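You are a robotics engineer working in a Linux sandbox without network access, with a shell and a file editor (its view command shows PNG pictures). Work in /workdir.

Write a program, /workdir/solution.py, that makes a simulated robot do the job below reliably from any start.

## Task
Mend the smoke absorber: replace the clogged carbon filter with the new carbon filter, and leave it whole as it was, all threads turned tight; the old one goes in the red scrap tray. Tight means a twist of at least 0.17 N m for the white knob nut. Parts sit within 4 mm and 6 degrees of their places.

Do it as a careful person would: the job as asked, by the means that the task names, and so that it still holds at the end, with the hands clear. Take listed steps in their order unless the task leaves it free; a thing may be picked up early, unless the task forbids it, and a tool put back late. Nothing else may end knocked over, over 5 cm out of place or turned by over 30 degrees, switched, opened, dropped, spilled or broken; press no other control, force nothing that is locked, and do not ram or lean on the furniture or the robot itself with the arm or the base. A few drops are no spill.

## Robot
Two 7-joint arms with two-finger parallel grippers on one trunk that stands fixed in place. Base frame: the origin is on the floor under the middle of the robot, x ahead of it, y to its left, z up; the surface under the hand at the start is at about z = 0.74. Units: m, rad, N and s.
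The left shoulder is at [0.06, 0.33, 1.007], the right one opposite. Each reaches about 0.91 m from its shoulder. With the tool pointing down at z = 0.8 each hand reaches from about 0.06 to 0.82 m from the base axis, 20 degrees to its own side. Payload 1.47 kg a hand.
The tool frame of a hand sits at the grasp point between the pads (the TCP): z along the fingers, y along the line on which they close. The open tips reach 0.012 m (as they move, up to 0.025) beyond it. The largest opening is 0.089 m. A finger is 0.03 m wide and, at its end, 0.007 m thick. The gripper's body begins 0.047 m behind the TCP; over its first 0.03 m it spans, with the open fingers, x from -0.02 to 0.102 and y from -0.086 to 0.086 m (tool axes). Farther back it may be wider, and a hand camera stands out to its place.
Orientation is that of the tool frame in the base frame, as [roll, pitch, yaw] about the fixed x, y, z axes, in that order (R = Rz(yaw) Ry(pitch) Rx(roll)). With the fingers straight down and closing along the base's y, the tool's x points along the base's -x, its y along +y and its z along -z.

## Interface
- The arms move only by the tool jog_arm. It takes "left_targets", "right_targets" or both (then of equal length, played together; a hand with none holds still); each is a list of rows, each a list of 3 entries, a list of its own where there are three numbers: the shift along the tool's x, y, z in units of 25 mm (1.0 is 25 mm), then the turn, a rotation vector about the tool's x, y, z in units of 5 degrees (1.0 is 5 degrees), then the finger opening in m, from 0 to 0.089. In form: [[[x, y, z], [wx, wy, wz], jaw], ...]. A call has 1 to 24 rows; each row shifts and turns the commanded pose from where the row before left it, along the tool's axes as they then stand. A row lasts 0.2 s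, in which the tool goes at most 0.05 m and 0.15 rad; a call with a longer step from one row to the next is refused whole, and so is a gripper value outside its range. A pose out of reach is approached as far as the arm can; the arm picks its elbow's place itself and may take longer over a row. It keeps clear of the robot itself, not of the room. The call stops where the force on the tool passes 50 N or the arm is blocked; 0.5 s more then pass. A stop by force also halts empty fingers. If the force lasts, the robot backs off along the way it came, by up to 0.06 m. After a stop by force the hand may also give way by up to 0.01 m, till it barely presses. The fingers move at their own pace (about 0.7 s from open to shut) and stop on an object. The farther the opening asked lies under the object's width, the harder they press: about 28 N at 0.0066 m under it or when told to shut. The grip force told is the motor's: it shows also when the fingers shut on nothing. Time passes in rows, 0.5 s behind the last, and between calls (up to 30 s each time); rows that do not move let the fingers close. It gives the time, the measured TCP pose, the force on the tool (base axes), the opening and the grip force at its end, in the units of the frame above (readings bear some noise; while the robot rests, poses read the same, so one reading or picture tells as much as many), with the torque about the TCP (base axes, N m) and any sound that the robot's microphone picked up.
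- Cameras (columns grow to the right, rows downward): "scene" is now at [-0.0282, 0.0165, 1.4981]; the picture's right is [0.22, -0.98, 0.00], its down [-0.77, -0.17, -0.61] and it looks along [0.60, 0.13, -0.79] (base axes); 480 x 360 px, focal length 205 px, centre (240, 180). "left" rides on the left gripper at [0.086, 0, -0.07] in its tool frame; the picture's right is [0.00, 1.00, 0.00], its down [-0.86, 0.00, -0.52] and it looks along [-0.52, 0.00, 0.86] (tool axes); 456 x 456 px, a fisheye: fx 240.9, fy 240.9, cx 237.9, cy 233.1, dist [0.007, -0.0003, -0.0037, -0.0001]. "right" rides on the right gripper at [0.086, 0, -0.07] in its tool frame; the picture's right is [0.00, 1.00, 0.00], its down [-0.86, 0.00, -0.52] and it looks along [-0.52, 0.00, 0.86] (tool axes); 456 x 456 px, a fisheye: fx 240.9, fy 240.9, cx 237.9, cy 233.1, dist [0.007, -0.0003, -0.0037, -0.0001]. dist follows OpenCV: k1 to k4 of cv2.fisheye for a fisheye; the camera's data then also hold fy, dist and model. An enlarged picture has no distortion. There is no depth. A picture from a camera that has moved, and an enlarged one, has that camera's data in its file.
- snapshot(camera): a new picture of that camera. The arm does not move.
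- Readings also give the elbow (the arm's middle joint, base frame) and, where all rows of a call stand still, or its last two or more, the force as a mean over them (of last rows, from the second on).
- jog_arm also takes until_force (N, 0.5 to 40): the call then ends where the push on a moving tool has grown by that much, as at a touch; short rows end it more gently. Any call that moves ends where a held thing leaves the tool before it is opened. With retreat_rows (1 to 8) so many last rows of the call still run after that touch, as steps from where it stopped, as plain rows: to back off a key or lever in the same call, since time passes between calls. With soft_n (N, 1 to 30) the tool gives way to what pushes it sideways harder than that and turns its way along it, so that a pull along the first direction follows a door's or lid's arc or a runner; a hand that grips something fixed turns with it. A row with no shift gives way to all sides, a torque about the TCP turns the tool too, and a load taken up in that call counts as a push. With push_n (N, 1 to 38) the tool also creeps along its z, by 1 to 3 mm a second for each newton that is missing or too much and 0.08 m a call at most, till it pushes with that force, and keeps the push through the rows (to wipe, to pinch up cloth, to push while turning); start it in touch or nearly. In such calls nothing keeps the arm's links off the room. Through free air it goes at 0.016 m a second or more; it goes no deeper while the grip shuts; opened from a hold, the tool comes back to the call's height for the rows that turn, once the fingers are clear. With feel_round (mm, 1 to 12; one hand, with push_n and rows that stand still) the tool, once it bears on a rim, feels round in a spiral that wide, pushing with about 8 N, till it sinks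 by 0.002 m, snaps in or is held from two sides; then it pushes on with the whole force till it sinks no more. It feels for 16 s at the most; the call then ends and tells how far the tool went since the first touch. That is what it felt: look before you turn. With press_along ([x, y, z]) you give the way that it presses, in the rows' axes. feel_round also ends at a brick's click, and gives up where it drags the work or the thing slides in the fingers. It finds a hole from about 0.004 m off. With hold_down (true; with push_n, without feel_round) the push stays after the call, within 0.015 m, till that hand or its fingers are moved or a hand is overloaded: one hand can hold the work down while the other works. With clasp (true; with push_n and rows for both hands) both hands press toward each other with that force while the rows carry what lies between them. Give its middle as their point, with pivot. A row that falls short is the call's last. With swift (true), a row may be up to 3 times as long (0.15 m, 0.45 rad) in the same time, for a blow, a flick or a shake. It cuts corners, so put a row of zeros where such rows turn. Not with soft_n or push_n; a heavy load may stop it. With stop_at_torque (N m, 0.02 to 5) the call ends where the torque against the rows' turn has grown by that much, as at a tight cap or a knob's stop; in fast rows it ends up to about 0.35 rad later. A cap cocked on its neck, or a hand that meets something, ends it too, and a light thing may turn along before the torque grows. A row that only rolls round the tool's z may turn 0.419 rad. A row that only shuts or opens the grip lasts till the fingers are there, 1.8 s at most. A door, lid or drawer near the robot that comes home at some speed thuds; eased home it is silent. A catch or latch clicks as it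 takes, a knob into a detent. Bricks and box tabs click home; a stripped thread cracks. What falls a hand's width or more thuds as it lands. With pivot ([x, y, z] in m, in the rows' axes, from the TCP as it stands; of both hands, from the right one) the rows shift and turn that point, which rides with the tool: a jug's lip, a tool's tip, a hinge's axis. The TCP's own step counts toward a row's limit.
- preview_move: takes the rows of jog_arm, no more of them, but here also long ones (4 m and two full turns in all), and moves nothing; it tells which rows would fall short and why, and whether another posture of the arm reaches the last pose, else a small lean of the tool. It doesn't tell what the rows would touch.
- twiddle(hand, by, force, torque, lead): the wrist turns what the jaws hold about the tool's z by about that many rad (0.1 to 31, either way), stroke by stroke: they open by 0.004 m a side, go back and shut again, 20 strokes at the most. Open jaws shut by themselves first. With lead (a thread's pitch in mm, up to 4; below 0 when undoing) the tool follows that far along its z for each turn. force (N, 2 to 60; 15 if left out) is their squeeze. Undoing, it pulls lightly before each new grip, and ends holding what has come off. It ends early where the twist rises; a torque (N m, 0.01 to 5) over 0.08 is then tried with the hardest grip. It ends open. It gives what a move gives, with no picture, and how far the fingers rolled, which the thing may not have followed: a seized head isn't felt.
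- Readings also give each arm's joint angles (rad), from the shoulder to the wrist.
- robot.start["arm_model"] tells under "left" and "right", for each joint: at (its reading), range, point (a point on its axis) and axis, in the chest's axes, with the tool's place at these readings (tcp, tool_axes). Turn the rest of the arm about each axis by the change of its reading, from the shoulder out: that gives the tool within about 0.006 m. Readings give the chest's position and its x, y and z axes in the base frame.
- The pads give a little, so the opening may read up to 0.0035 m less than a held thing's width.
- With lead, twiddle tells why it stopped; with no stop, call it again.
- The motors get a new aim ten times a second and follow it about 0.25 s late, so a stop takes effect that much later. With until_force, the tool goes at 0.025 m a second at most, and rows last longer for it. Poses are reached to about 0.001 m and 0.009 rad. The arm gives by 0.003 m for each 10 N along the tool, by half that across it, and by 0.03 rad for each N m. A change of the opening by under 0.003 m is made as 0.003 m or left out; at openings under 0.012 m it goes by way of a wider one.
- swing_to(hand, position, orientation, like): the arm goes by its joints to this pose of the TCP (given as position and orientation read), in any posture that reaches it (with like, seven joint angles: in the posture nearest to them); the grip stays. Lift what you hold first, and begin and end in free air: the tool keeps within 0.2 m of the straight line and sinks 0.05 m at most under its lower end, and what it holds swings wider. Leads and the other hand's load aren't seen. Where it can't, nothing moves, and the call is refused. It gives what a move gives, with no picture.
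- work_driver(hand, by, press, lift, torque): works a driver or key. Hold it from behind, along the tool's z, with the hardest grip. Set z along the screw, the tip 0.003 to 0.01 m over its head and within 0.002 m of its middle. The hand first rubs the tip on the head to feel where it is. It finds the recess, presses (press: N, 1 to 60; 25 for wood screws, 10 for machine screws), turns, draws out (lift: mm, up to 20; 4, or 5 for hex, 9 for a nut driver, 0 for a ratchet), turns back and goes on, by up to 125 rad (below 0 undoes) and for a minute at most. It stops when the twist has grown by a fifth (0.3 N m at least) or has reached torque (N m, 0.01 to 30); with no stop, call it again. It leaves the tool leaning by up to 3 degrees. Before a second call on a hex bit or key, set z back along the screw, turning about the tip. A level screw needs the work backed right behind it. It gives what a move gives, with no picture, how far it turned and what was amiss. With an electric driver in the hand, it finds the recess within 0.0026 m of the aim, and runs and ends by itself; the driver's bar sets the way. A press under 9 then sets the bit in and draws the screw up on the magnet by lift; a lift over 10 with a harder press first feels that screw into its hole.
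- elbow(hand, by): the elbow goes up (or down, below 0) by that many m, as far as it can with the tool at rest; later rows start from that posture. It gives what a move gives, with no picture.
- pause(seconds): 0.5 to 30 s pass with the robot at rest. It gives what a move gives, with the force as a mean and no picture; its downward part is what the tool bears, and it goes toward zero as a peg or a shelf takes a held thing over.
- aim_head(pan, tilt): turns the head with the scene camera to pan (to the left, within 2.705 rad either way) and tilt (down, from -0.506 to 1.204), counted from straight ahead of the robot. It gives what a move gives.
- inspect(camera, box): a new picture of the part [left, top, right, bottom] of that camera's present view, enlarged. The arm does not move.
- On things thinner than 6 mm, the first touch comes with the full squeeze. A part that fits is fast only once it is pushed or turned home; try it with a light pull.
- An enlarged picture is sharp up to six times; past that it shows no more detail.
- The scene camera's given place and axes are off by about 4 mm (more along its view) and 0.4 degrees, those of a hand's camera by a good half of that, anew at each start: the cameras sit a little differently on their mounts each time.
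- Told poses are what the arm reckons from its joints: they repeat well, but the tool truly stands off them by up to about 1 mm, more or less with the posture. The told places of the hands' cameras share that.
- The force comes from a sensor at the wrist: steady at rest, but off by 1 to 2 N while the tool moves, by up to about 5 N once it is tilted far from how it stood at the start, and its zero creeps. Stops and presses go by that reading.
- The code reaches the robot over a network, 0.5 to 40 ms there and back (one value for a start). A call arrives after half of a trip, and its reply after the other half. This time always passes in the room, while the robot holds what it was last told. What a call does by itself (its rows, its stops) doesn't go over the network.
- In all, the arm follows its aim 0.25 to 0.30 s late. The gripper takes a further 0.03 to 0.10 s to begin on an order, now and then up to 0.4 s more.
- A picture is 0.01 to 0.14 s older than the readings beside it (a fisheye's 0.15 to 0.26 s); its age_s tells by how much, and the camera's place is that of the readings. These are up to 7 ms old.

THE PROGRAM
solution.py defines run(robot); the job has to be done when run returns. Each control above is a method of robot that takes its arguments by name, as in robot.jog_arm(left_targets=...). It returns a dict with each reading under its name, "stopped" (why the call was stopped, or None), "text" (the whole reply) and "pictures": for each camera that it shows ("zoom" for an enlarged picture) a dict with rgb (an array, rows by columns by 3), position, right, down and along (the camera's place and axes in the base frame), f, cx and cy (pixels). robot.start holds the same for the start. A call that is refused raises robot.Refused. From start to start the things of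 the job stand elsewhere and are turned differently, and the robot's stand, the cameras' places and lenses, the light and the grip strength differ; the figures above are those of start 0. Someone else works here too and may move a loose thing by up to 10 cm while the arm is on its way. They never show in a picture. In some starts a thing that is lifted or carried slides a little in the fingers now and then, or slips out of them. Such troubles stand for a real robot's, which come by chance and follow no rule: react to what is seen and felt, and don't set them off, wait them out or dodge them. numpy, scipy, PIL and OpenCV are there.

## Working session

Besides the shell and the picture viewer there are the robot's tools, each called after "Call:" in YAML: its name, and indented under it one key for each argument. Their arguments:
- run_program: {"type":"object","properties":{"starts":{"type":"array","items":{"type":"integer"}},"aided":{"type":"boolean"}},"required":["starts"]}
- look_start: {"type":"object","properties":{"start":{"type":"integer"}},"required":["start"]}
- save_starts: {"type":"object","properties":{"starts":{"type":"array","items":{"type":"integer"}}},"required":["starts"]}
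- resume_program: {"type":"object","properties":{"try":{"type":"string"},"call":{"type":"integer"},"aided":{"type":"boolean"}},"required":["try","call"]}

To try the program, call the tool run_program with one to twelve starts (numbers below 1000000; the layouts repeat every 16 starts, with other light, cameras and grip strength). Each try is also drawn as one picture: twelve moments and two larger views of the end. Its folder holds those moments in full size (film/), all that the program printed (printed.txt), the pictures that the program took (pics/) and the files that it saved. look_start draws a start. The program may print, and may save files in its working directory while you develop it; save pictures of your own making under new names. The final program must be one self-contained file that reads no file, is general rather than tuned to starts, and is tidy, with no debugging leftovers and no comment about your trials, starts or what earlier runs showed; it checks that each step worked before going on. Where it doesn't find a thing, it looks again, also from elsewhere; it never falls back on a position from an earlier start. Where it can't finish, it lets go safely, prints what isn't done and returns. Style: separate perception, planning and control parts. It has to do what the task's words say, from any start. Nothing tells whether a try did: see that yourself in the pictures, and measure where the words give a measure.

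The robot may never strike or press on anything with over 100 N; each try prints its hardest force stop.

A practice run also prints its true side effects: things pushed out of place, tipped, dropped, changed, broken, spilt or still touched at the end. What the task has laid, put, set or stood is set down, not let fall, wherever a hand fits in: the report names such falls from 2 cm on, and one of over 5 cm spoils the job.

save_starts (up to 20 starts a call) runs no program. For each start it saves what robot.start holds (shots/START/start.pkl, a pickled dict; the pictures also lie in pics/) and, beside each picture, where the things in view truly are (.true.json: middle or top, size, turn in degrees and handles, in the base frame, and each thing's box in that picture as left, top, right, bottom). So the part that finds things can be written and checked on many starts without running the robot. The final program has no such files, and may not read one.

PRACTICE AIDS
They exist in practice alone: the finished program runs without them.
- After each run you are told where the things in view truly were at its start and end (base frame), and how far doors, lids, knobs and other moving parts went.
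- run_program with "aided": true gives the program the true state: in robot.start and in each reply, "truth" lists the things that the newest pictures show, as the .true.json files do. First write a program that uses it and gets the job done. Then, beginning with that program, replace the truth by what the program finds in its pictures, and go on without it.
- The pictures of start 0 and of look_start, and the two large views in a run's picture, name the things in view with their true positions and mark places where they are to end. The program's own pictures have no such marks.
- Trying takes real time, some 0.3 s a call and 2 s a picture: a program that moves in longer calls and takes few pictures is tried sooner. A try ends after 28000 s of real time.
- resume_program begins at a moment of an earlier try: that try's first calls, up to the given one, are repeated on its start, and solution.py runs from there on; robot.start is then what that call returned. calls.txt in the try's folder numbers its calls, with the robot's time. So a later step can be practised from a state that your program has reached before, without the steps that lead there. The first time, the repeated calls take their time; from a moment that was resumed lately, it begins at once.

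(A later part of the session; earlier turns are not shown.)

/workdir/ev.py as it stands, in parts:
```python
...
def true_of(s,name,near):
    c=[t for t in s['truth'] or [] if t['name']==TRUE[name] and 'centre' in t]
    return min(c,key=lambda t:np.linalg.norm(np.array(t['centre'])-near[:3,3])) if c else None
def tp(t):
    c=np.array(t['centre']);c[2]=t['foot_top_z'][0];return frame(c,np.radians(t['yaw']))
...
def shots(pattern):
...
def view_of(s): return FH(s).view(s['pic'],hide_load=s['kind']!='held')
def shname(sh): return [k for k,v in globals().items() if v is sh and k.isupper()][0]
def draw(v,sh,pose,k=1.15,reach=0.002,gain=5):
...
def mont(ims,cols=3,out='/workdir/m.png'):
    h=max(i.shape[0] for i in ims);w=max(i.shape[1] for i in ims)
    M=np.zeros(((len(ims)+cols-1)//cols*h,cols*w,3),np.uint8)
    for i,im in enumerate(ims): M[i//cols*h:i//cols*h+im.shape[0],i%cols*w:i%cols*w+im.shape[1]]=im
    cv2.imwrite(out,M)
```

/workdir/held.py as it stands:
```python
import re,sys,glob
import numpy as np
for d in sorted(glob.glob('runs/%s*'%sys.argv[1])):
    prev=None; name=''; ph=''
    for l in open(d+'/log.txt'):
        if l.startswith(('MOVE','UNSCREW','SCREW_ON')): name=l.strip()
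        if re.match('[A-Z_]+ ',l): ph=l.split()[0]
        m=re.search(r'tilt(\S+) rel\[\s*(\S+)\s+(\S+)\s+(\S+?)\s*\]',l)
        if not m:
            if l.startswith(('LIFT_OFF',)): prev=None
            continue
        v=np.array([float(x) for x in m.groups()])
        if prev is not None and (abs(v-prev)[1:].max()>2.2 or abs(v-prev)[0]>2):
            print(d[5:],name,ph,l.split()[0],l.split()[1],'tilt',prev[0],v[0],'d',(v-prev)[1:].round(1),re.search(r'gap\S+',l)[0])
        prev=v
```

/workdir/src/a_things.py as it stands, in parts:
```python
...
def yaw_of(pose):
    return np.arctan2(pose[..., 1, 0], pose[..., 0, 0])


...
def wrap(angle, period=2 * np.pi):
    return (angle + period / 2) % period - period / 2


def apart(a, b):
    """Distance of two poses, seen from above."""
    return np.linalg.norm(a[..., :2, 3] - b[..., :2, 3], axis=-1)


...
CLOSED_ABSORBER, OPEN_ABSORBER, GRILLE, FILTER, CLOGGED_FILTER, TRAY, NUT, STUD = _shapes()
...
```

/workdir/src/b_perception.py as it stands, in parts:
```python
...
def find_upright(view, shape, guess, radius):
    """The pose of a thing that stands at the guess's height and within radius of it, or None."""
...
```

Call:
run_program:
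  starts: [0,4,5,6,7,8,9,10,11,12,13,14]
  aided: true

```text
start 0: the program ran to its end; ended at 622 s after 354 calls; force stops 0; side effects: none; picture: runs/013_start0/film.png
truly, at the start (base frame, m): smoke absorber middle [0.645, 0.165, 0.783], turned 59.0 degrees; new carbon filter middle [0.441, -0.012, 0.754], turned 164.0 degrees; absorber grille middle [0.645, 0.165, 0.822], turned 59.0 degrees; white knob nut middle [0.606, 0.101, 0.822], turned 59.0 degrees; white knob nut middle [0.684, 0.229, 0.822], turned 59.0 degrees; clogged carbon filter middle [0.645, 0.165, 0.792], turned 59.0 degrees; red scrap tray top [0.427, 0.171, 0.744], turned -5.0 degrees; leaflet middle [0.515, 0.44, 0.873], turned -6.0 degrees; scrap tray middle [0.427, 0.171, 0.754], turned -5.0 degrees
truly, at the end (base frame, m): smoke absorber middle [0.643, 0.164, 0.783], turned 59.0 degrees; new carbon filter middle [0.643, 0.165, 0.792], turned -121.0 degrees; absorber grille middle [0.643, 0.164, 0.822], turned 59.0 degrees; white knob nut middle [0.604, 0.1, 0.822], turned -162.0 degrees; white knob nut middle [0.682, 0.229, 0.822], turned -15.0 degrees; clogged carbon filter middle [0.427, 0.171, 0.758], turned 84.0 degrees; red scrap tray top [0.427, 0.171, 0.744], turned -5.0 degrees; leaflet middle [0.515, 0.44, 0.873], turned -6.0 degrees; scrap tray middle [0.427, 0.171, 0.754], turned -5.0 degrees
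truly, parts that move: brown kit box inner wall turns from 90 (shut) to 0 (open) degrees: 0 at the start, 0 to 0 on the way, 0 at the end; brown kit box wall top turns from 90 (shut) to 0 (open) degrees: -0 at the start, -0 to -0 on the way, -0 at the end; brown kit box left front ear turns from 90 (shut) to 0 (open) degrees: -0 at the start, -0 to -0 on the way, -0 at the end; brown kit box front wall turns from 90 (shut) to 0 (open) degrees: -0 at the start, -0 to -0 on the way, -0 at the end; brown kit box right front ear turns from 90 (shut) to 0 (open) degrees: -0 at the start, -0 to -0 on the way, -0 at the end
The smoke absorber is mended.

start 4: the program ran to its end; ended at 751 s after 427 calls; force stops 0; side effects: none; picture: runs/013_start4/film.png
truly, at the start (base frame, m): smoke absorber middle [0.698, 0.046, 0.783], turned 52.0 degrees; new carbon filter middle [0.489, -0.107, 0.754], turned -23.0 degrees; absorber grille middle [0.698, 0.046, 0.822], turned 52.0 degrees; white knob nut middle [0.651, -0.013, 0.822], turned 52.0 degrees; white knob nut middle [0.745, 0.104, 0.822], turned 52.0 degrees; clogged carbon filter middle [0.698, 0.046, 0.792], turned 52.0 degrees; red scrap tray top [0.45, 0.085, 0.744], turned 0.0 degrees; leaflet middle [0.675, 0.324, 0.873], turned 10.0 degrees; scrap tray middle [0.45, 0.085, 0.754], turned 0.0 degrees
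truly, at the end (base frame, m): smoke absorber middle [0.7, 0.044, 0.783], turned 52.0 degrees; new carbon filter middle [0.699, 0.044, 0.792], turned 51.0 degrees; absorber grille middle [0.699, 0.045, 0.822], turned 52.0 degrees; white knob nut middle [0.653, -0.014, 0.822], turned -71.0 degrees; white knob nut middle [0.747, 0.103, 0.822], turned -21.0 degrees; clogged carbon filter middle [0.45, 0.084, 0.758], turned 90.0 degrees; red scrap tray top [0.45, 0.085, 0.744], turned 0.0 degrees; leaflet middle [0.675, 0.324, 0.873], turned 10.0 degrees; scrap tray middle [0.45, 0.085, 0.754], turned 0.0 degrees
truly, parts that move: brown kit box inner wall turns from 90 (shut) to 0 (open) degrees: 0 at the start, 0 to 0 on the way, 0 at the end; brown kit box left front ear turns from 90 (shut) to 0 (open) degrees: -0 at the start, -0 to -0 on the way, -0 at the end; brown kit box wall top turns from 90 (shut) to 0 (open) degrees: -0 at the start, -0 to -0 on the way, -0 at the end; brown kit box right front ear turns from 90 (shut) to 0 (open) degrees: -0 at the start, -0 to -0 on the way, -0 at the end; brown kit box front wall turns from 90 (shut) to 0 (open) degrees: -0 at the start, -0 to -0 on the way, -0 at the end
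The smoke absorber is mended.

start 5: the program ran to its end; ended at 69 s after 82 calls; force stops 0; side effects: none; picture: runs/013_start5/film.png
truly, at the start (base frame, m): smoke absorber middle [0.681, -0.047, 0.783], turned -16.0 degrees; new carbon filter middle [0.45, -0.099, 0.754], turned 69.0 degrees; absorber grille middle [0.681, -0.047, 0.822], turned -16.0 degrees; white knob nut middle [0.608, -0.026, 0.822], turned -16.0 degrees; white knob nut middle [0.753, -0.067, 0.822], turned -16.0 degrees; clogged carbon filter middle [0.681, -0.047, 0.792], turned -16.0 degrees; red scrap tray top [0.45, 0.085, 0.744], turned 0.0 degrees; scrap tray middle [0.45, 0.085, 0.754], turned 0.0 degrees; leaflet middle [0.717, 0.32, 0.873], turned 6.0 degrees
truly, at the end (base frame, m): smoke absorber middle [0.681, -0.047, 0.783], turned -16.0 degrees; new carbon filter middle [0.45, -0.099, 0.754], turned 69.0 degrees; absorber grille middle [0.681, -0.047, 0.822], turned -16.0 degrees; white knob nut middle [0.608, -0.026, 0.822], turned -16.0 degrees; white knob nut middle [0.753, -0.067, 0.822], turned -16.0 degrees; clogged carbon filter middle [0.681, -0.047, 0.792], turned -16.0 degrees; red scrap tray top [0.45, 0.085, 0.744], turned 0.0 degrees; scrap tray middle [0.45, 0.085, 0.754], turned 0.0 degrees; leaflet middle [0.717, 0.32, 0.873], turned 6.0 degrees; servo motor middle [1.034, -0.077, 0.75], turned 12.0 degrees; pulse tester middle [1.035, 0.04, 0.75], turned 80.0 degrees
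Stopped, since the smoke absorber is not at its place. Not done: bring the absorber within reach; take the first nut off; take the second nut off; lay the grille aside; put the clogged filter in the tray; fit the new filter; fit the grille; screw the first nut tight; screw the second nut tight; put the absorber back; take the hands away.

start 6: the program ran to its end; ended at 698 s after 407 calls; force stops 0; side effects: none; picture: runs/013_start6/film.png
truly, at the start (base frame, m): smoke absorber middle [0.669, 0.042, 0.783], turned 30.0 degrees; new carbon filter middle [0.403, -0.105, 0.754], turned 113.0 degrees; absorber grille middle [0.669, 0.042, 0.822], turned 30.0 degrees; white knob nut middle [0.604, 0.004, 0.822], turned 30.0 degrees; white knob nut middle [0.734, 0.08, 0.822], turned 30.0 degrees; clogged carbon filter middle [0.669, 0.042, 0.792], turned 30.0 degrees; red scrap tray top [0.4, 0.085, 0.744], turned 0.0 degrees; leaflet middle [0.557, 0.344, 0.873], turned 5.0 degrees; scrap tray middle [0.4, 0.085, 0.754], turned 0.0 degrees
truly, at the end (base frame, m): smoke absorber middle [0.67, 0.041, 0.783], turned 31.0 degrees; new carbon filter middle [0.671, 0.042, 0.792], turned 31.0 degrees; absorber grille middle [0.669, 0.042, 0.822], turned 31.0 degrees; white knob nut middle [0.605, 0.003, 0.822], turned -40.0 degrees; white knob nut middle [0.734, 0.08, 0.822], turned -21.0 degrees; clogged carbon filter middle [0.401, 0.085, 0.758], turned 0.0 degrees; red scrap tray top [0.4, 0.085, 0.744], turned 0.0 degrees; leaflet middle [0.557, 0.344, 0.873], turned 5.0 degrees; scrap tray middle [0.4, 0.085, 0.754], turned 0.0 degrees
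truly, parts that move: brown kit box inner wall turns from 90 (shut) to 0 (open) degrees: 0 at the start, 0 to 0 on the way, 0 at the end; brown kit box wall top turns from 90 (shut) to 0 (open) degrees: -0 at the start, -0 to -0 on the way, -0 at the end; brown kit box left front ear turns from 90 (shut) to 0 (open) degrees: -0 at the start, -0 to -0 on the way, -0 at the end; brown kit box front wall turns from 90 (shut) to 0 (open) degrees: -0 at the start, -0 to -0 on the way, -0 at the end; brown kit box right front ear turns from 90 (shut) to 0 (open) degrees: -0 at the start, -0 to -0 on the way, -0 at the end
The smoke absorber is mended.

start 7: the program ran to its end; ended at 722 s after 425 calls; force stops 0; side effects: none; picture: runs/013_start7/film.png
truly, at the start (base frame, m): smoke absorber middle [0.669, 0.074, 0.783], turned 26.0 degrees; new carbon filter middle [0.407, -0.11, 0.754], turned 10.0 degrees; absorber grille middle [0.669, 0.074, 0.822], turned 26.0 degrees; white knob nut middle [0.601, 0.042, 0.822], turned 26.0 degrees; white knob nut middle [0.736, 0.107, 0.822], turned 26.0 degrees; clogged carbon filter middle [0.669, 0.074, 0.792], turned 26.0 degrees; red scrap tray top [0.4, 0.085, 0.744], turned 0.0 degrees; leaflet middle [0.564, 0.347, 0.873], turned -2.0 degrees; scrap tray middle [0.4, 0.085, 0.754], turned 0.0 degrees
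truly, at the end (base frame, m): smoke absorber middle [0.671, 0.074, 0.783], turned 26.0 degrees; new carbon filter middle [0.67, 0.074, 0.792], turned 26.0 degrees; absorber grille middle [0.671, 0.074, 0.822], turned 26.0 degrees; white knob nut middle [0.604, 0.041, 0.822], turned -36.0 degrees; white knob nut middle [0.738, 0.107, 0.822], turned -84.0 degrees; clogged carbon filter middle [0.4, 0.085, 0.758], turned 0.0 degrees; red scrap tray top [0.4, 0.085, 0.744], turned 0.0 degrees; leaflet middle [0.564, 0.347, 0.873], turned -2.0 degrees; scrap tray middle [0.4, 0.085, 0.754], turned 0.0 degrees
truly, parts that move: brown kit box inner wall turns from 90 (shut) to 0 (open) degrees: 0 at the start, 0 to 0 on the way, 0 at the end; brown kit box wall top turns from 90 (shut) to 0 (open) degrees: -0 at the start, -0 to -0 on the way, -0 at the end; brown kit box left front ear turns from 90 (shut) to 0 (open) degrees: -0 at the start, -0 to -0 on the way, -0 at the end; brown kit box front wall turns from 90 (shut) to 0 (open) degrees: -0 at the start, -0 to -0 on the way, -0 at the end; brown kit box right front ear turns from 90 (shut) to 0 (open) degrees: -0 at the start, -0 to -0 on the way, -0 at the end
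The smoke absorber is mended.

start 8: the program ran to its end; ended at 381 s after 236 calls; force stops 0; side effects: none; picture: runs/013_start8/film.png
truly, at the start (base frame, m): smoke absorber middle [0.702, -0.13, 0.783], turned -68.0 degrees; new carbon filter middle [0.579, 0.229, 0.754], turned -83.0 degrees; absorber grille middle [0.702, -0.13, 0.822], turned -68.0 degrees; white knob nut middle [0.675, -0.06, 0.822], turned -68.0 degrees; white knob nut middle [0.73, -0.199, 0.822], turned -68.0 degrees; clogged carbon filter middle [0.702, -0.13, 0.792], turned -68.0 degrees; red scrap tray top [0.781, 0.124, 0.744], turned -150.0 degrees
truly, at the end (base frame, m): smoke absorber middle [0.622, -0.071, 0.783], turned -69.0 degrees; new carbon filter middle [0.579, 0.229, 0.754], turned -83.0 degrees; absorber grille middle [0.622, -0.27, 0.752], turned 7.0 degrees; white knob nut middle [0.565, 0.07, 0.747], turned -159.0 degrees; white knob nut middle [0.75, -0.192, 0.747], turned 156.0 degrees; clogged carbon filter middle [0.622, -0.071, 0.792], turned -68.0 degrees; red scrap tray top [0.781, 0.124, 0.744], turned -150.0 degrees; scrap tray middle [0.781, 0.124, 0.754], turned -150.0 degrees
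truly, parts that move: brown kit box inner wall turns from 90 (shut) to 0 (open) degrees: 0 at the start, 0 to 0 on the way, 0 at the end; brown kit box right front ear turns from 90 (shut) to 0 (open) degrees: -0 at the start, -0 to -0 on the way, -0 at the end; brown kit box wall top turns from 90 (shut) to 0 (open) degrees: -0 at the start, -0 to -0 on the way, -0 at the end; brown kit box front wall turns from 90 (shut) to 0 (open) degrees: -0 at the start, -0 to -0 on the way, -0 at the end; brown kit box left front ear turns from 90 (shut) to 0 (open) degrees: -0 at the start, -0 to -0 on the way, -0 at the end; brown kit box right side turns from 90 (shut) to 0 (open) degrees: 0 at the start, 0 to 0 on the way, 0 at the end
Stopped, since the clogged filter has been moved. Not done: put the clogged filter in the tray; fit the new filter; fit the grille; screw the first nut tight; screw the second nut tight; put the absorber back; take the hands away.

start 9: the program ran to its end; ended at 708 s after 407 calls; force stops 0; side effects: none; picture: runs/013_start9/film.png
truly, at the start (base frame, m): smoke absorber middle [0.682, 0.062, 0.783], turned -5.0 degrees; new carbon filter middle [0.486, -0.11, 0.754], turned 170.0 degrees; absorber grille middle [0.682, 0.062, 0.822], turned -5.0 degrees; white knob nut middle [0.607, 0.068, 0.822], turned -5.0 degrees; white knob nut middle [0.756, 0.055, 0.822], turned -5.0 degrees; clogged carbon filter middle [0.682, 0.062, 0.792], turned -5.0 degrees; red scrap tray top [0.4, 0.085, 0.744], turned 0.0 degrees; scrap tray middle [0.4, 0.085, 0.754], turned 0.0 degrees; leaflet middle [0.625, 0.364, 0.873], turned 1.0 degrees
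truly, at the end (base frame, m): smoke absorber middle [0.682, 0.062, 0.783], turned -5.0 degrees; new carbon filter middle [0.682, 0.062, 0.792], turned 176.0 degrees; absorber grille middle [0.682, 0.062, 0.822], turned -5.0 degrees; white knob nut middle [0.607, 0.068, 0.822], turned -88.0 degrees; white knob nut middle [0.756, 0.056, 0.822], turned -87.0 degrees; clogged carbon filter middle [0.4, 0.085, 0.758], turned 0.0 degrees; red scrap tray top [0.4, 0.085, 0.744], turned 0.0 degrees; leaflet middle [0.625, 0.364, 0.873], turned 1.0 degrees; scrap tray middle [0.4, 0.085, 0.754], turned 0.0 degrees
truly, parts that move: brown kit box inner wall turns from 90 (shut) to 0 (open) degrees: 0 at the start, 0 to 0 on the way, 0 at the end; brown kit box wall top turns from 90 (shut) to 0 (open) degrees: -0 at the start, -0 to -0 on the way, -0 at the end; brown kit box left front ear turns from 90 (shut) to 0 (open) degrees: -0 at the start, -0 to -0 on the way, -0 at the end
The smoke absorber is mended.

start 10: the program ran to its end; ended at 758 s after 439 calls; force stops 0; side effects: none; picture: runs/013_start10/film.png
truly, at the start (base frame, m): smoke absorber middle [0.679, -0.048, 0.783], turned -19.0 degrees; new carbon filter middle [0.674, 0.138, 0.754], turned 4.0 degrees; absorber grille middle [0.679, -0.048, 0.822], turned -19.0 degrees; white knob nut middle [0.608, -0.024, 0.822], turned -19.0 degrees; white knob nut middle [0.75, -0.072, 0.822], turned -19.0 degrees; clogged carbon filter middle [0.679, -0.048, 0.792], turned -19.0 degrees; red scrap tray top [0.372, -0.07, 0.744], turned 87.0 degrees; leaflet middle [0.595, 0.349, 0.873], turned 6.0 degrees; scrap tray middle [0.372, -0.07, 0.754], turned 87.0 degrees
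truly, at the end (base frame, m): smoke absorber middle [0.68, -0.048, 0.783], turned -19.0 degrees; new carbon filter middle [0.679, -0.048, 0.792], turned -18.0 degrees; absorber grille middle [0.68, -0.047, 0.822], turned -19.0 degrees; white knob nut middle [0.609, -0.024, 0.822], turned -92.0 degrees; white knob nut middle [0.751, -0.072, 0.822], turned -89.0 degrees; clogged carbon filter middle [0.373, -0.069, 0.758], turned -3.0 degrees; red scrap tray top [0.372, -0.07, 0.744], turned 87.0 degrees; leaflet middle [0.595, 0.349, 0.873], turned 6.0 degrees; scrap tray middle [0.372, -0.07, 0.754], turned 87.0 degrees
truly, parts that move: brown kit box inner wall turns from 90 (shut) to 0 (open) degrees: 0 at the start, 0 to 0 on the way, 0 at the end; brown kit box wall top turns from 90 (shut) to 0 (open) degrees: -0 at the start, -0 to -0 on the way, -0 at the end; brown kit box left front ear turns from 90 (shut) to 0 (open) degrees: -0 at the start, -0 to -0 on the way, -0 at the end; brown kit box front wall turns from 90 (shut) to 0 (open) degrees: -0 at the start, -0 to -0 on the way, -0 at the end; brown kit box right front ear turns from 90 (shut) to 0 (open) degrees: -0 at the start, -0 to -0 on the way, -0 at the end
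The smoke absorber is mended.

start 11: the program ran to its end; ended at 679 s after 387 calls; force stops 0; side effects: none; picture: runs/013_start11/film.png
truly, at the start (base frame, m): smoke absorber middle [0.681, 0.117, 0.783], turned -31.0 degrees; new carbon filter middle [0.431, -0.092, 0.754], turned -15.0 degrees; absorber grille middle [0.681, 0.117, 0.822], turned -31.0 degrees; white knob nut middle [0.617, 0.155, 0.822], turned -31.0 degrees; white knob nut middle [0.745, 0.078, 0.822], turned -31.0 degrees; clogged carbon filter middle [0.681, 0.117, 0.792], turned -31.0 degrees; red scrap tray top [0.4, 0.085, 0.744], turned 0.0 degrees; leaflet middle [0.523, 0.34, 0.873], turned 0.0 degrees; scrap tray middle [0.4, 0.085, 0.754], turned 0.0 degrees
truly, at the end (base frame, m): smoke absorber middle [0.681, 0.118, 0.783], turned -31.0 degrees; new carbon filter middle [0.681, 0.117, 0.792], turned -31.0 degrees; absorber grille middle [0.682, 0.118, 0.822], turned -31.0 degrees; white knob nut middle [0.617, 0.157, 0.822], turned -93.0 degrees; white knob nut middle [0.745, 0.079, 0.822], turned -105.0 degrees; clogged carbon filter middle [0.401, 0.086, 0.758], turned 0.0 degrees; red scrap tray top [0.4, 0.085, 0.744], turned 0.0 degrees; leaflet middle [0.523, 0.34, 0.873], turned 0.0 degrees; scrap tray middle [0.4, 0.085, 0.754], turned 0.0 degrees
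truly, parts that move: brown kit box inner wall turns from 90 (shut) to 0 (open) degrees: 0 at the start, 0 to 0 on the way, 0 at the end; brown kit box wall top turns from 90 (shut) to 0 (open) degrees: -0 at the start, -0 to -0 on the way, -0 at the end; brown kit box left front ear turns from 90 (shut) to 0 (open) degrees: -0 at the start, -0 to -0 on the way, -0 at the end; brown kit box front wall turns from 90 (shut) to 0 (open) degrees: -0 at the start, -0 to -0 on the way, -0 at the end
The smoke absorber is mended.

start 12: the program ran to its end; ended at 54 s after 72 calls; force stops 0; side effects: none; picture: runs/013_start12/film.png
truly, at the start (base frame, m): smoke absorber middle [0.633, 0.123, 0.783], turned 4.0 degrees; new carbon filter middle [0.621, -0.118, 0.754], turned -77.0 degrees; absorber grille middle [0.633, 0.123, 0.822], turned 4.0 degrees; white knob nut middle [0.558, 0.118, 0.822], turned 4.0 degrees; white knob nut middle [0.708, 0.128, 0.822], turned 4.0 degrees; clogged carbon filter middle [0.633, 0.123, 0.792], turned 4.0 degrees; red scrap tray top [0.4, 0.085, 0.744], turned 0.0 degrees; scrap tray middle [0.4, 0.085, 0.754], turned 0.0 degrees; leaflet middle [0.671, 0.327, 0.873], turned 4.0 degrees
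truly, at the end (base frame, m): smoke absorber middle [0.633, 0.123, 0.783], turned 4.0 degrees; new carbon filter middle [0.621, -0.118, 0.754], turned -77.0 degrees; absorber grille middle [0.633, 0.123, 0.822], turned 4.0 degrees; white knob nut middle [0.558, 0.118, 0.822], turned 4.0 degrees; white knob nut middle [0.708, 0.128, 0.822], turned 4.0 degrees; clogged carbon filter middle [0.633, 0.123, 0.792], turned 4.0 degrees; red scrap tray top [0.4, 0.085, 0.744], turned 0.0 degrees; leaflet middle [0.671, 0.327, 0.873], turned 4.0 degrees; scrap tray middle [0.4, 0.085, 0.754], turned 0.0 degrees; pulse tester middle [0.985, 0.04, 0.75], turned 80.0 degrees; servo motor middle [0.984, -0.077, 0.75], turned 12.0 degrees
Stopped, since the smoke absorber is not at its place. Not done: bring the absorber within reach; take the first nut off; take the second nut off; lay the grille aside; put the clogged filter in the tray; fit the new filter; fit the grille; screw the first nut tight; screw the second nut tight; put the absorber back; take the hands away.

start 13: the program ran to its end; ended at 749 s after 433 calls; force stops 0; side effects: none; picture: runs/013_start13/film.png
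truly, at the start (base frame, m): smoke absorber middle [0.692, 0.005, 0.783], turned -23.0 degrees; new carbon filter middle [0.452, -0.103, 0.754], turned 121.0 degrees; absorber grille middle [0.692, 0.005, 0.822], turned -23.0 degrees; white knob nut middle [0.622, 0.034, 0.822], turned -23.0 degrees; white knob nut middle [0.761, -0.024, 0.822], turned -23.0 degrees; clogged carbon filter middle [0.692, 0.005, 0.792], turned -23.0 degrees; red scrap tray top [0.4, 0.085, 0.744], turned 0.0 degrees; scrap tray middle [0.4, 0.085, 0.754], turned 0.0 degrees; leaflet middle [0.607, 0.339, 0.873], turned 8.0 degrees
truly, at the end (base frame, m): smoke absorber middle [0.691, 0.006, 0.783], turned -23.0 degrees; new carbon filter middle [0.689, 0.005, 0.792], turned 157.0 degrees; absorber grille middle [0.691, 0.005, 0.822], turned -23.0 degrees; white knob nut middle [0.622, 0.035, 0.822], turned -130.0 degrees; white knob nut middle [0.76, -0.023, 0.822], turned -98.0 degrees; clogged carbon filter middle [0.401, 0.085, 0.758], turned -90.0 degrees; red scrap tray top [0.4, 0.085, 0.744], turned 0.0 degrees; leaflet middle [0.607, 0.339, 0.873], turned 8.0 degrees; scrap tray middle [0.4, 0.085, 0.754], turned 0.0 degrees
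truly, parts that move: brown kit box inner wall turns from 90 (shut) to 0 (open) degrees: 0 at the start, 0 to 0 on the way, 0 at the end; brown kit box wall top turns from 90 (shut) to 0 (open) degrees: -0 at the start, -0 to -0 on the way, -0 at the end; brown kit box right front ear turns from 90 (shut) to 0 (open) degrees: -0 at the start, -0 to -0 on the way, -0 at the end; brown kit box front wall turns from 90 (shut) to 0 (open) degrees: -0 at the start, -0 to -0 on the way, -0 at the end; brown kit box left front ear turns from 90 (shut) to 0 (open) degrees: -0 at the start, -0 to -0 on the way, -0 at the end
The smoke absorber is mended.

start 14: the program ran to its end; ended at 795 s after 457 calls; force stops 0; side effects: none; picture: runs/013_start14/film.png
truly, at the start (base frame, m): smoke absorber middle [0.694, 0.04, 0.783], turned 32.0 degrees; new carbon filter middle [0.43, -0.125, 0.754], turned 173.0 degrees; absorber grille middle [0.694, 0.04, 0.822], turned 32.0 degrees; white knob nut middle [0.631, 0.0, 0.822], turned 32.0 degrees; white knob nut middle [0.758, 0.079, 0.822], turned 32.0 degrees; clogged carbon filter middle [0.694, 0.04, 0.792], turned 32.0 degrees; red scrap tray top [0.451, 0.072, 0.744], turned 2.0 degrees; scrap tray middle [0.451, 0.072, 0.754], turned 2.0 degrees; leaflet middle [0.618, 0.334, 0.873], turned -9.0 degrees
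truly, at the end (base frame, m): smoke absorber middle [0.695, 0.039, 0.783], turned 32.0 degrees; new carbon filter middle [0.696, 0.038, 0.792], turned -148.0 degrees; absorber grille middle [0.695, 0.039, 0.822], turned 32.0 degrees; white knob nut middle [0.631, -0.001, 0.822], turned 72.0 degrees; white knob nut middle [0.758, 0.078, 0.822], turned -40.0 degrees; clogged carbon filter middle [0.451, 0.071, 0.758], turned 92.0 degrees; red scrap tray top [0.451, 0.072, 0.744], turned 2.0 degrees; leaflet middle [0.618, 0.334, 0.873], turned -9.0 degrees
truly, parts that move: brown kit box inner wall turns from 90 (shut) to 0 (open) degrees: 0 at the start, 0 to 0 on the way, 0 at the end; brown kit box left front ear turns from 90 (shut) to 0 (open) degrees: -0 at the start, -0 to -0 on the way, -0 at the end; brown kit box front wall turns from 90 (shut) to 0 (open) degrees: -0 at the start, -0 to -0 on the way, -0 at the end; brown kit box right front ear turns from 90 (shut) to 0 (open) degrees: -0 at the start, -0 to -0 on the way, -0 at the end
The smoke absorber is mended.
```

```bash
cd /workdir && for d in runs/013_*; do echo == $d; grep -E "TROUBLE|EVENT|END" $d/log.txt | uniq -c | cut -c1-130 | head -8; done; python held.py 013; for i in 5 12 8; do echo == $i; grep -B4 -E "TROUBLE" runs/013_start$i/log.txt | grep -E "picture|search|fit|SIGHT|best" | cut -c1-170 | head -5; done
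```

```text
== runs/013_start0
      1 END real 1153
== runs/013_start10
      1 EVENT new carbon filter moved [674. 138. 754.] -> [733. 164. 754.] tilt 0
      1 TROUBLE in _pick the fingers missed the new filter
      1 TROUBLE in locate the new filter has been moved
      1 END real 1280
== runs/013_start11
      1 END real 1229
== runs/013_start12
      8 TROUBLE in bring_within_reach the smoke absorber is not at its place
      1 END real 165
== runs/013_start13
      1 TROUBLE in bring_within_reach the smoke absorber has been moved
      1 END real 1376
== runs/013_start14
      1 TROUBLE in lift_off the new filter slipped out of the fingers
      1 TROUBLE in lift_off the first nut slipped out of the fingers
      1 END real 1357
== runs/013_start4
      1 TROUBLE in lift_off the grille slipped out of the fingers
      1 END real 1346
== runs/013_start5
      8 TROUBLE in bring_within_reach the smoke absorber is not at its place
      1 END real 199
== runs/013_start6
      1 END real 1210
== runs/013_start7
      1 TROUBLE in lift_off the clogged filter slipped out of the fingers
      1 END real 1354
== runs/013_start8
      1 TROUBLE in lift_off the clogged filter slipped out of the fingers
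      3 TROUBLE in locate the clogged filter has been moved
      1 TROUBLE in _pick the fingers missed the clogged filter
      3 TROUBLE in locate the clogged filter has been moved
      1 END real 691
== runs/013_start9
      1 END real 1276
013_start0 MOVE clogged filter LINE_UP 153 272.9 tilt 0.0 0.0 d [0.3 0.4 6.6] gap10.0
013_start10 MOVE clogged filter LINE_UP 195 337.4 tilt 0.0 0.0 d [-0.2  0.1  6.1] gap9.9
013_start10 SCREW_ON second nut LOWER 367 622.9 tilt 3.0 0.0 d [0.3 0.4 0.6] gap24.8
013_start11 UNSCREW second nut LINE_UP 129 238.0 tilt 0.0 0.0 d [-1.2 -2.4  0.7] gap24.9
013_start11 MOVE new filter LINE_UP 188 330.5 tilt 0.0 0.0 d [-0.9 -0.7  2.4] gap9.9
013_start11 SCREW_ON second nut LOWER 315 543.2 tilt 3.0 0.0 d [ 0.7 -0.8  0.4] gap24.9
013_start14 MOVE new filter LOWER 229 397.1 tilt 1.0 1.0 d [0.5 0.3 4.3] gap9.9
013_start4 UNSCREW first nut LINE_UP 80 143.2 tilt 0.0 0.0 d [-0.5  0.8 -2.6] gap24.1
013_start4 MOVE clogged filter LOWER 194 336.2 tilt 0.0 0.0 d [0.6 0.6 6.5] gap9.9
013_start6 SCREW_ON first nut LOWER 264 429.1 tilt 3.0 0.0 d [-0.7  0.3  0.1] gap24.5
013_start7 MOVE clogged filter LOWER 205 343.8 tilt 0.0 0.0 d [-0.2  0.4  6.5] gap10.0
013_start9 MOVE clogged filter LOWER 187 322.7 tilt 0.0 0.0 d [ 0.1 -0.8  3.6] gap9.9
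== 5
  picture 1 right
    search CLOSED_ABSORBER r0.07 [0.74 0.18 0.18] d[-4.16  0.  ]
    fit CLOSED_ABSORBER sup0.48 n54 d[ 0.29 -0.05  0.21][-0.    0.   -0.69] 
SIGHT right smoke absorber False  err[-2.27 -1.25] dz0.0 yaw1 tilt0 mytilt0
  picture 5 right
== 12
  picture 1 left
    search CLOSED_ABSORBER r0.07 [0.67 0.14 0.14] d[ 2.08 -2.08]
    fit CLOSED_ABSORBER sup0.47 n53 d[ 1.24 -1.54  0.07][0.   0.   0.25] 
SIGHT left smoke absorber False  err[ 3.8  -3.85] dz0.0 yaw0 tilt0 mytilt0
  picture 7 left
== 8
    search CLOGGED_FILTER r0.042072853480599574 [0.62] d[-49.86 -37.4 ]
    search CLOGGED_FILTER r0.042072853480599574 [0.66] d[-51.42 -26.49]
    best CLOGGED_FILTER True sup/n [ 0.68 21.  ] d[ 56.62 -11.47  74.61][-0.   -0.04  0.27]
SIGHT left clogged filter True fallen err[ 200.9  -153.04] dz-36.6 yaw22 tilt0 mytilt0
    search CLOGGED_FILTER r0.042072853480599574 [0.52] d[-1.56 60.77]
```

```bash
cd /workdir && cat > t4.py <<'E'
from ev import *
ims=[]
for pat,n in (('013_start5',1),('013_start12',1)):
    for s in shots(pat):
        if s['id'].endswith(':%d'%n):
            v=view_of(s); t=true_of(s,s['name'],s['things'][s['name']]); ims.append(draw(v,s['shape'],tp(t),reach=0.003,gain=1))
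            ims.append(cv2.resize(np.dstack([v.classes['blue'],v.classes['green'],v.classes['grey']])*255,None,fx=1.15,fy=1.15).astype(np.uint8))
k=0
for s in shots('013_start8'):
    if s['kind']=='fallen' and k<2:
        k+=1; v=view_of(s); t=true_of(s,s['name'],s['things'][s['name']]); ims.append(draw(v,s['shape'],tp(t),reach=0.003,gain=1)); print(s['id'],s['after'],t)
mont(ims)
E
python t4.py; grep -E "^(SIGHT|TROUBLE|_FIND|LOCATE)" runs/013_start8/log.txt | tail -32 | cut -c1-120; grep -B3 -A3 "slipped" runs/013_start{4,7,8,14}/log.txt | grep -E "jog" | sed -e 's/q3\/7 \[[^]]*\] w[0-9.]* //' | cut -c10-210
```

```text
013_start8:22 SIGHT right clogged filter False fallen err[ 129.34 -138.06] dz-36.5 yaw21 tilt0 mytilt0 {'name': 'clogged carbon filter', 'centre': [0.622, -0.071, 0.792], 'size': [0.12, 0.12, 0.029], 'yaw': -68.0, 'tilt': 0, 'foot_top_z': [0.778, 0.807]}
013_start8:23 SIGHT right clogged filter True fallen err[ 149.04 -186.51] dz-10.8 yaw30 tilt0 mytilt8 {'name': 'clogged carbon filter', 'centre': [0.622, -0.071, 0.792], 'size': [0.12, 0.12, 0.029], 'yaw': -68.0, 'tilt': 0, 'foot_top_z': [0.778, 0.807]}
SIGHT right second nut True  err[ 0.7  -0.06] dz0.0 yaw73 tilt0 mytilt0
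LOCATE right grille
SIGHT right smoke absorber True  err[ 0.57 -0.11] dz0.0 yaw-0 tilt0 mytilt0
LOCATE right grille
SIGHT right grille True  err[1.28 0.02] dz0.0 yaw-0 tilt0 mytilt0
LOCATE left clogged filter
SIGHT left smoke absorber True  err[-0.05 -0.6 ] dz0.0 yaw-0 tilt0 mytilt0
TROUBLE in lift_off the clogged filter slipped out of the fingers
_FIND_NEAR clogged filter
SIGHT right clogged filter False fallen err[ 129.34 -138.06] dz-36.5 yaw21 tilt0 mytilt0
SIGHT right clogged filter True fallen err[ 149.04 -186.51] dz-10.8 yaw30 tilt0 mytilt8
LOCATE left clogged filter
SIGHT left clogged filter True fallen err[ 200.9  -153.04] dz-36.6 yaw22 tilt0 mytilt0
TROUBLE in locate the clogged filter has been moved
LOCATE left clogged filter
SIGHT left clogged filter True fallen err[ 194.98 -219.89] dz-12.9 yaw-68 tilt0 mytilt19
TROUBLE in locate the clogged filter has been moved
LOCATE left clogged filter
SIGHT left clogged filter True fallen err[ 183.11 -297.81] dz12.9 yaw-66 tilt0 mytilt20
TROUBLE in locate the clogged filter has been moved
LOCATE left clogged filter
SIGHT left clogged filter True fallen err[ 175.32 -287.66] dz-36.7 yaw23 tilt0 mytilt20
TROUBLE in _pick the fingers missed the clogged filter
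LOCATE left clogged filter
SIGHT left clogged filter True fallen err[ 188.2  -327.32] dz37.2 yaw22 tilt0 mytilt16
TROUBLE in locate the clogged filter has been moved
LOCATE left clogged filter
SIGHT left clogged filter True fallen err[ 202.25 -287.26] dz-12.4 yaw17 tilt0 mytilt17
TROUBLE in locate the clogged filter has been moved
LOCATE left clogged filter
SIGHT left clogged filter True fallen err[ 185.79 -237.62] dz37.2 yaw18 tilt0 mytilt21
TROUBLE in locate the clogged filter has been moved
start4/log.txt-  230 390.0 jog_a r n1 p[745.  -78.6 774.3] F[ 0.1  0.6 -0.9] T-0.01 gap9.9   
start4/log.txt-  231 391.8 jog_a r n24{'until_force': 7.0} p[745.3 -78.3 807.4] F[ 0.2  0.8 -0.3] T-0.02 gap0.0 HELD err[-1.08 -0.13] dz-33.2 yaw-0 tilt0 rel[-6.23 -0.78 55.17] stopped in row 8 (right 
start4/log.txt-  232 393.2 jog_a r n4 p[745.4 -78.7 874.4] F[ 0.2  0.8 -1.3] T-0.01 gap0.0   
start7/log.txt-  180 307.3 jog_a l n1 p[629.3  84.3 817.6] F[-0.3 -0.4 -0.1] T0.01 gap10.0   
start7/log.txt-  181 309.6 jog_a l n16{'until_force': 7.0} p[629.3  84.5 864.1] F[-0.3 -0.5 -0.3] T0.0 gap0.0 HELD err[-0.37  0.48] dz-46.6 yaw0 tilt0 rel[-0.27 -0.62 72.1 ] stopped in row 10 (left han
start7/log.txt-  182 310.4 jog_a l n1 p[629.1  84.8 875. ] F[-0.4 -0.3 -0.3] T0.01 gap0.0   
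start8/log.txt-  188 316.1 jog_a l n1 p[618.4 -62.5 821.3] F[-0.1  0.2  0.2] T0.0 gap10.1   
start8/log.txt-  189 318.6 jog_a l n16{'until_force': 7.0} p[619.  -62.2 869.5] F[0.2 0.  0.3] T-0.01 gap0.0 HELD err[-0.03 -0.9 ] dz-48.4 yaw1 tilt0 rel[-17.55   0.28  76.06] stopped in row 11 (left h
start8/log.txt-  190 319.3 jog_a l n1 p[618.8 -62.2 875.7] F[0.2 0.1 0.1] T-0.01 gap0.0   
start14/log.txt-  205 356.5 jog_a l n1 p[ 431.2 -125.2  779.8] F[ 1.1 -0.1  1.4] T0.0 gap9.9   
start14/log.txt-  206 358.1 jog_a l n23{'until_force': 7.0} p[ 430.4 -124.7  807.6] F[ 0.4 -0.1  0.4] T0.0 gap0.0 HELD err[-2.41  0.66] dz-28.1 yaw1 tilt0 rel[ 2.47  0.29 53.6 ] stopped in row 6 (left 
start14/log.txt-  207 359.5 jog_a l n4 p[ 430.3 -124.9  875.1] F[0.6 0.  0.3] T-0.01 gap0.0   
start14/log.txt-  283 475.6 jog_a l n1 p[582.7 -58.  768. ] F[0.8 0.5 1.2] T0.01 gap24.7   
start14/log.txt-  284 479.9 jog_a l n23{'until_force': 7.0} p[582.1 -58.1 859.5] F[0.8 0.1 0.6] T0.0 gap0.0 HELD err[ 3.91 33.13] dz-92.0 yaw78 tilt0 rel[ -1.79 -33.46 111.45] stopped in row 21 (left h
start14/log.txt-  285 480.9 jog_a l n1 p[582.5 -58.2 875.5] F[0.5 0.1 0.8] T0.01 gap0.0   
```

View /workdir/m.png

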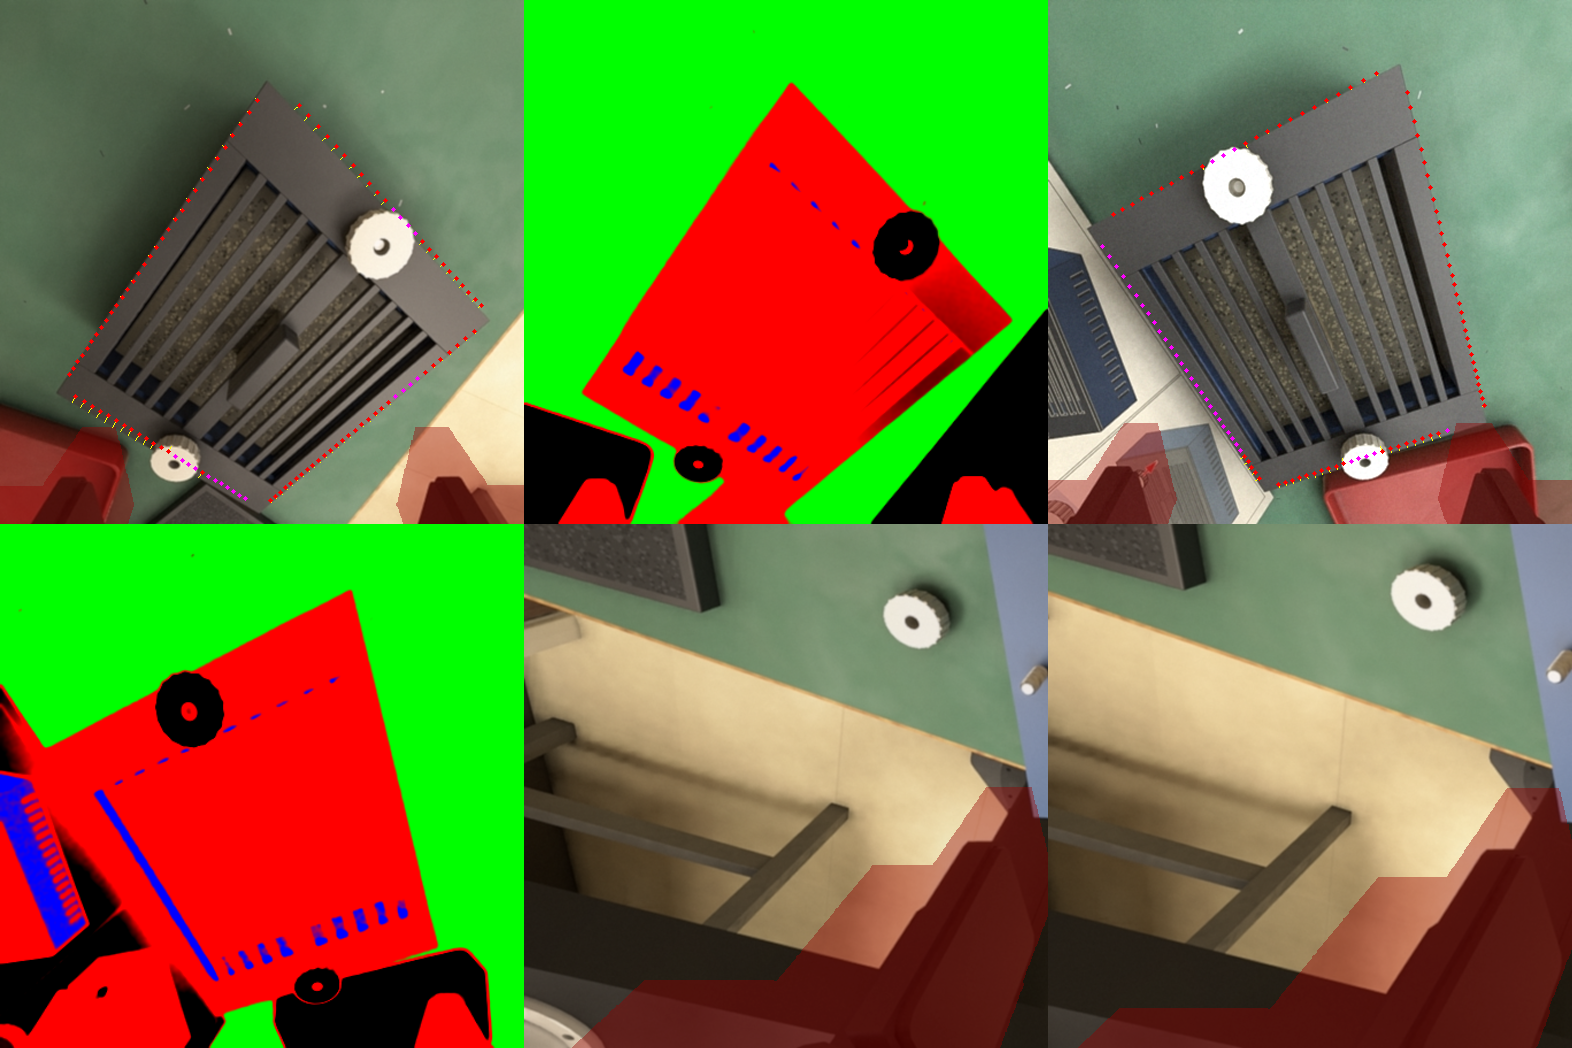

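```bash
cd /workdir && cat > ed.py <<'E'
A,B,C,D,J,Z=['/workdir/src/%s.py'%n for n in 'a_things b_perception c_planning d_control e_job z_debug'.split()]
def sub(f,a,b,n=1):
    s=open(f).read(); assert a in s,(f,a); open(f,'w').write(s.replace(a,b,n))
def cut(f,a,b,new=''):
    s=open(f).read(); i=s.index(a); j=s.index(b,i); open(f,'w').write(s[:i]+new+s[j:])
E
cat > t2.py <<'E'
from ev import *
import ev, collections
R=collections.defaultdict(list); bad=[]
fits=[]
_u=ev.upright_fit
def uf(*a,**k):
    f=_u(*a,**k); fits.append(f); return f
ev.upright_fit=uf
_s=ev.search; sc=[]
def se(*a):
    r=_s(*a); sc.append(r); return r
ev.search=se
for s in shots(sys.argv[1]):
    if s['kind']!='sight' or s['id'].startswith('012_start0') and int(s['id'].split(':')[1])>9: continue
    g=s['things'][s['name']]; t=true_of(s,s['name'],g)
    if not t or t['tilt']>1: continue
    v=view_of(s); T=tp(t)
    p=find_upright(v,s['shape'],g,0.02 if s['shape'] is NUT else 0.07)
    if p is None: print('MISS',s['id'],s['name'],np.array([x for x,_ in sc[-1]]),fits[-1].support,(T-g)[:2,3]*1e3); continue
    e=np.linalg.norm((p-T)[:2,3])*1e3
    if e>3.5 and s['mount'] is not None or e>6: print('FAR',s['id'],s['name'],e)
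    R[shname(s['shape']),bool(s['load']),s['mount'] is not None].append([e,abs(np.degrees(wrap(yaw_of(p)-yaw_of(T),np.pi)))*(s['shape'] is not NUT),fits[-1].support,sc[-1][0][0],max([x for x,q in sc[-1] if apart(q,p)>0.015]+[0])])
for k,r in sorted(R.items()):
    r=np.array(r); e=r[:,0]; print(' ',k,len(r),'rms %.2f max %.2f yaw %.1f'%(np.sqrt((e**2).mean()),e.max(),r[:,1].max()),'sup',np.percentile(r[:,2],(0,10,50)),'score',np.percentile(r[:,3],(0,10,50)),'other %.2f'%r[:,4].max())
E
(time python t2.py '01[23]*') 2>&1 | cut -c1-170
```

```text
FAR 012_start3:31 new filter 3.680684587104596
MISS 013_start11:11 second nut [0.29 0.29 0.29] 0.926829268292683 [2.63 0.39]
MISS 013_start12:1 smoke absorber [0.67 0.14 0.14] 0.4732142857142857 [ 3.8  -3.85]
MISS 013_start12:3 smoke absorber [0.67 0.16 0.16] 0.4732142857142857 [ 1.72 -1.77]
MISS 013_start12:4 smoke absorber [0.34 0.24 0.17] 0.4732142857142857 [-27.4  131.32]
MISS 013_start12:7 smoke absorber [0.67 0.16 0.16] 0.4690265486725664 [1.03 0.74]
MISS 013_start12:9 smoke absorber [0.67 0.16 0.16] 0.4690265486725664 [ 1.03 -1.34]
MISS 013_start12:11 smoke absorber [0.67 0.14 0.14] 0.4690265486725664 [ 0.34 -0.28]
MISS 013_start12:13 smoke absorber [0.67 0.15 0.15] 0.4690265486725664 [ 2.42 -2.36]
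MISS 013_start12:15 smoke absorber [0.67 0.15 0.15] 0.4690265486725664 [ 0.35 -0.25]
MISS 013_start12:17 smoke absorber [0.67 0.15 0.15] 0.4690265486725664 [ 2.43 -2.33]
MISS 013_start12:19 smoke absorber [0.67 0.15 0.15] 0.4690265486725664 [ 0.35 -0.26]
MISS 013_start12:21 smoke absorber [0.67 0.15 0.15] 0.4690265486725664 [ 2.43 -2.34]
MISS 013_start12:23 smoke absorber [0.67 0.15 0.15] 0.4690265486725664 [ 0.34 -0.18]
MISS 013_start12:25 smoke absorber [0.67 0.15 0.15] 0.4690265486725664 [ 2.42 -2.26]
MISS 013_start12:27 smoke absorber [0.67 0.15 0.15] 0.4690265486725664 [ 0.34 -0.28]
MISS 013_start12:29 smoke absorber [0.67 0.15 0.15] 0.4690265486725664 [ 2.42 -2.36]
MISS 013_start12:31 smoke absorber [0.67 0.15 0.15] 0.4690265486725664 [ 0.36 -0.26]
MISS 013_start5:1 smoke absorber [0.74 0.18 0.18] 0.48214285714285715 [-2.27 -1.25]
MISS 013_start5:3 smoke absorber [ 0.7  -0.03 -0.03] 0.4864864864864865 [3.97 0.83]
MISS 013_start5:5 smoke absorber [0.68 0.18 0.18] 0.47368421052631576 [ 2.29 -0.26]
MISS 013_start5:7 smoke absorber [0.68 0.18 0.18] 0.4649122807017544 [ 4.37 -0.26]
MISS 013_start5:10 smoke absorber [0.68 0.24 0.24] 0.4649122807017544 [ 0.18 -3.64]
MISS 013_start5:12 smoke absorber [0.73 0.18 0.18] 0.47368421052631576 [2.26 0.52]
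MISS 013_start5:14 smoke absorber [0.69 0.2  0.2 ] 0.4649122807017544 [ 2.17 -0.55]
MISS 013_start5:16 smoke absorber [0.72 0.18 0.18] 0.47368421052631576 [ 4.25 -0.55]
MISS 013_start5:19 smoke absorber [0.68 0.25 0.25] 0.4649122807017544 [ 0.23 -3.86]
MISS 013_start5:21 smoke absorber [0.69 0.18 0.18] 0.4649122807017544 [4.39 0.3 ]
MISS 013_start5:23 smoke absorber [0.73 0.18 0.18] 0.47368421052631576 [ 2.39 -0.26]
MISS 013_start5:25 smoke absorber [ 0.75 -0.02 -0.02] 0.4649122807017544 [ 4.47 -0.26]
MISS 013_start5:27 smoke absorber [0.71 0.18 0.18] 0.47368421052631576 [ 2.42 -0.46]
MISS 013_start5:29 smoke absorber [ 0.73 -0.02 -0.02] 0.4649122807017544 [ 4.5  -0.46]
MISS 013_start5:32 smoke absorber [0.68 0.23 0.23] 0.4778761061946903 [-2.63 -2.78]
MISS 013_start9:7 first nut [-0.11 -0.11 -0.11] 0.865979381443299 [-0.42  0.61]
MISS 013_start9:11 second nut [0.17 0.17 0.17] 0.9782608695652174 [ 0.23 -0.28]
MISS 013_start9:43 second nut [-0.07 -0.07 -0.07] 0.8958333333333334 [0.67 0.47]
  ('CLOGGED_FILTER', False, True) 12 rms 1.03 max 1.65 yaw 0.5 sup [1. 1. 1.] score [0.73 0.76 0.78] other 0.34
  ('CLOSED_ABSORBER', False, False) 93 rms 2.53 max 4.98 yaw 0.7 sup [0.58 0.65 0.86] score [0.62 0.68 0.76] other 0.37
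  ('CLOSED_ABSORBER', False, True) 124 rms 1.10 max 2.58 yaw 1.3 sup [0.58 0.75 0.89] score [0.56 0.67 0.76] other 0.38
  ('CLOSED_ABSORBER', True, True) 27 rms 1.38 max 2.46 yaw 0.9 sup [0.68 0.71 0.88] score [0.64 0.68 0.81] other 0.30
  ('FILTER', False, True) 17 rms 1.23 max 3.68 yaw 0.6 sup [1. 1. 1.] score [0.93 0.94 0.96] other 0.50
  ('GRILLE', False, True) 26 rms 0.77 max 1.46 yaw 0.4 sup [0.87 0.89 1.  ] score [0.73 0.76 0.87] other 0.31
  ('NUT', False, True) 102 rms 1.02 max 2.16 yaw 0.0 sup [0.75 0.83 0.92] score [0.36 0.47 0.73] other 0.53
  ('OPEN_ABSORBER', False, False) 5 rms 1.62 max 1.88 yaw 1.0 sup [0.57 0.59 0.92] score [0.69 0.71 0.76] other 0.12
  ('OPEN_ABSORBER', False, True) 27 rms 0.88 max 1.80 yaw 0.6 sup [0.94 0.96 0.98] score [0.8  0.82 0.84] other 0.38
  ('OPEN_ABSORBER', True, True) 25 rms 0.83 max 1.75 yaw 0.6 sup [0.94 1.   1.  ] score [0.82 0.86 0.89] other 0.62
  ('TRAY', True, True) 13 rms 1.18 max 1.95 yaw 89.9 sup [0.93 1.   1.  ] score [0.94 0.94 0.97] other 0.54

real	1m46.351s
user	1m44.878s
sys	0m0.418s
```

```bash
cd /workdir && cat > t4.py <<'E'
from ev import *
ims=[]
for a in sys.argv[1:]:
    pat,n=a.split(':')
    for s in shots(pat):
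        if s['id'].endswith(':'+n):
            v=view_of(s); t=true_of(s,s['name'],s['things'][s['name']]); ims.append(draw(v,s['shape'],tp(t),k=0.8,reach=0.003,gain=1))
            ims.append(cv2.resize(np.dstack([v.classes['blue'],v.classes['green'],v.classes['grey']])*255+v.classes['white'][...,None]*255,None,fx=.8,fy=.8).clip(0,255).astype(np.uint8))
mont(ims,4)
E
python t4.py 013_start9:7 013_start9:11 013_start11:11 013_start12:3
```

```text
(no output)
```

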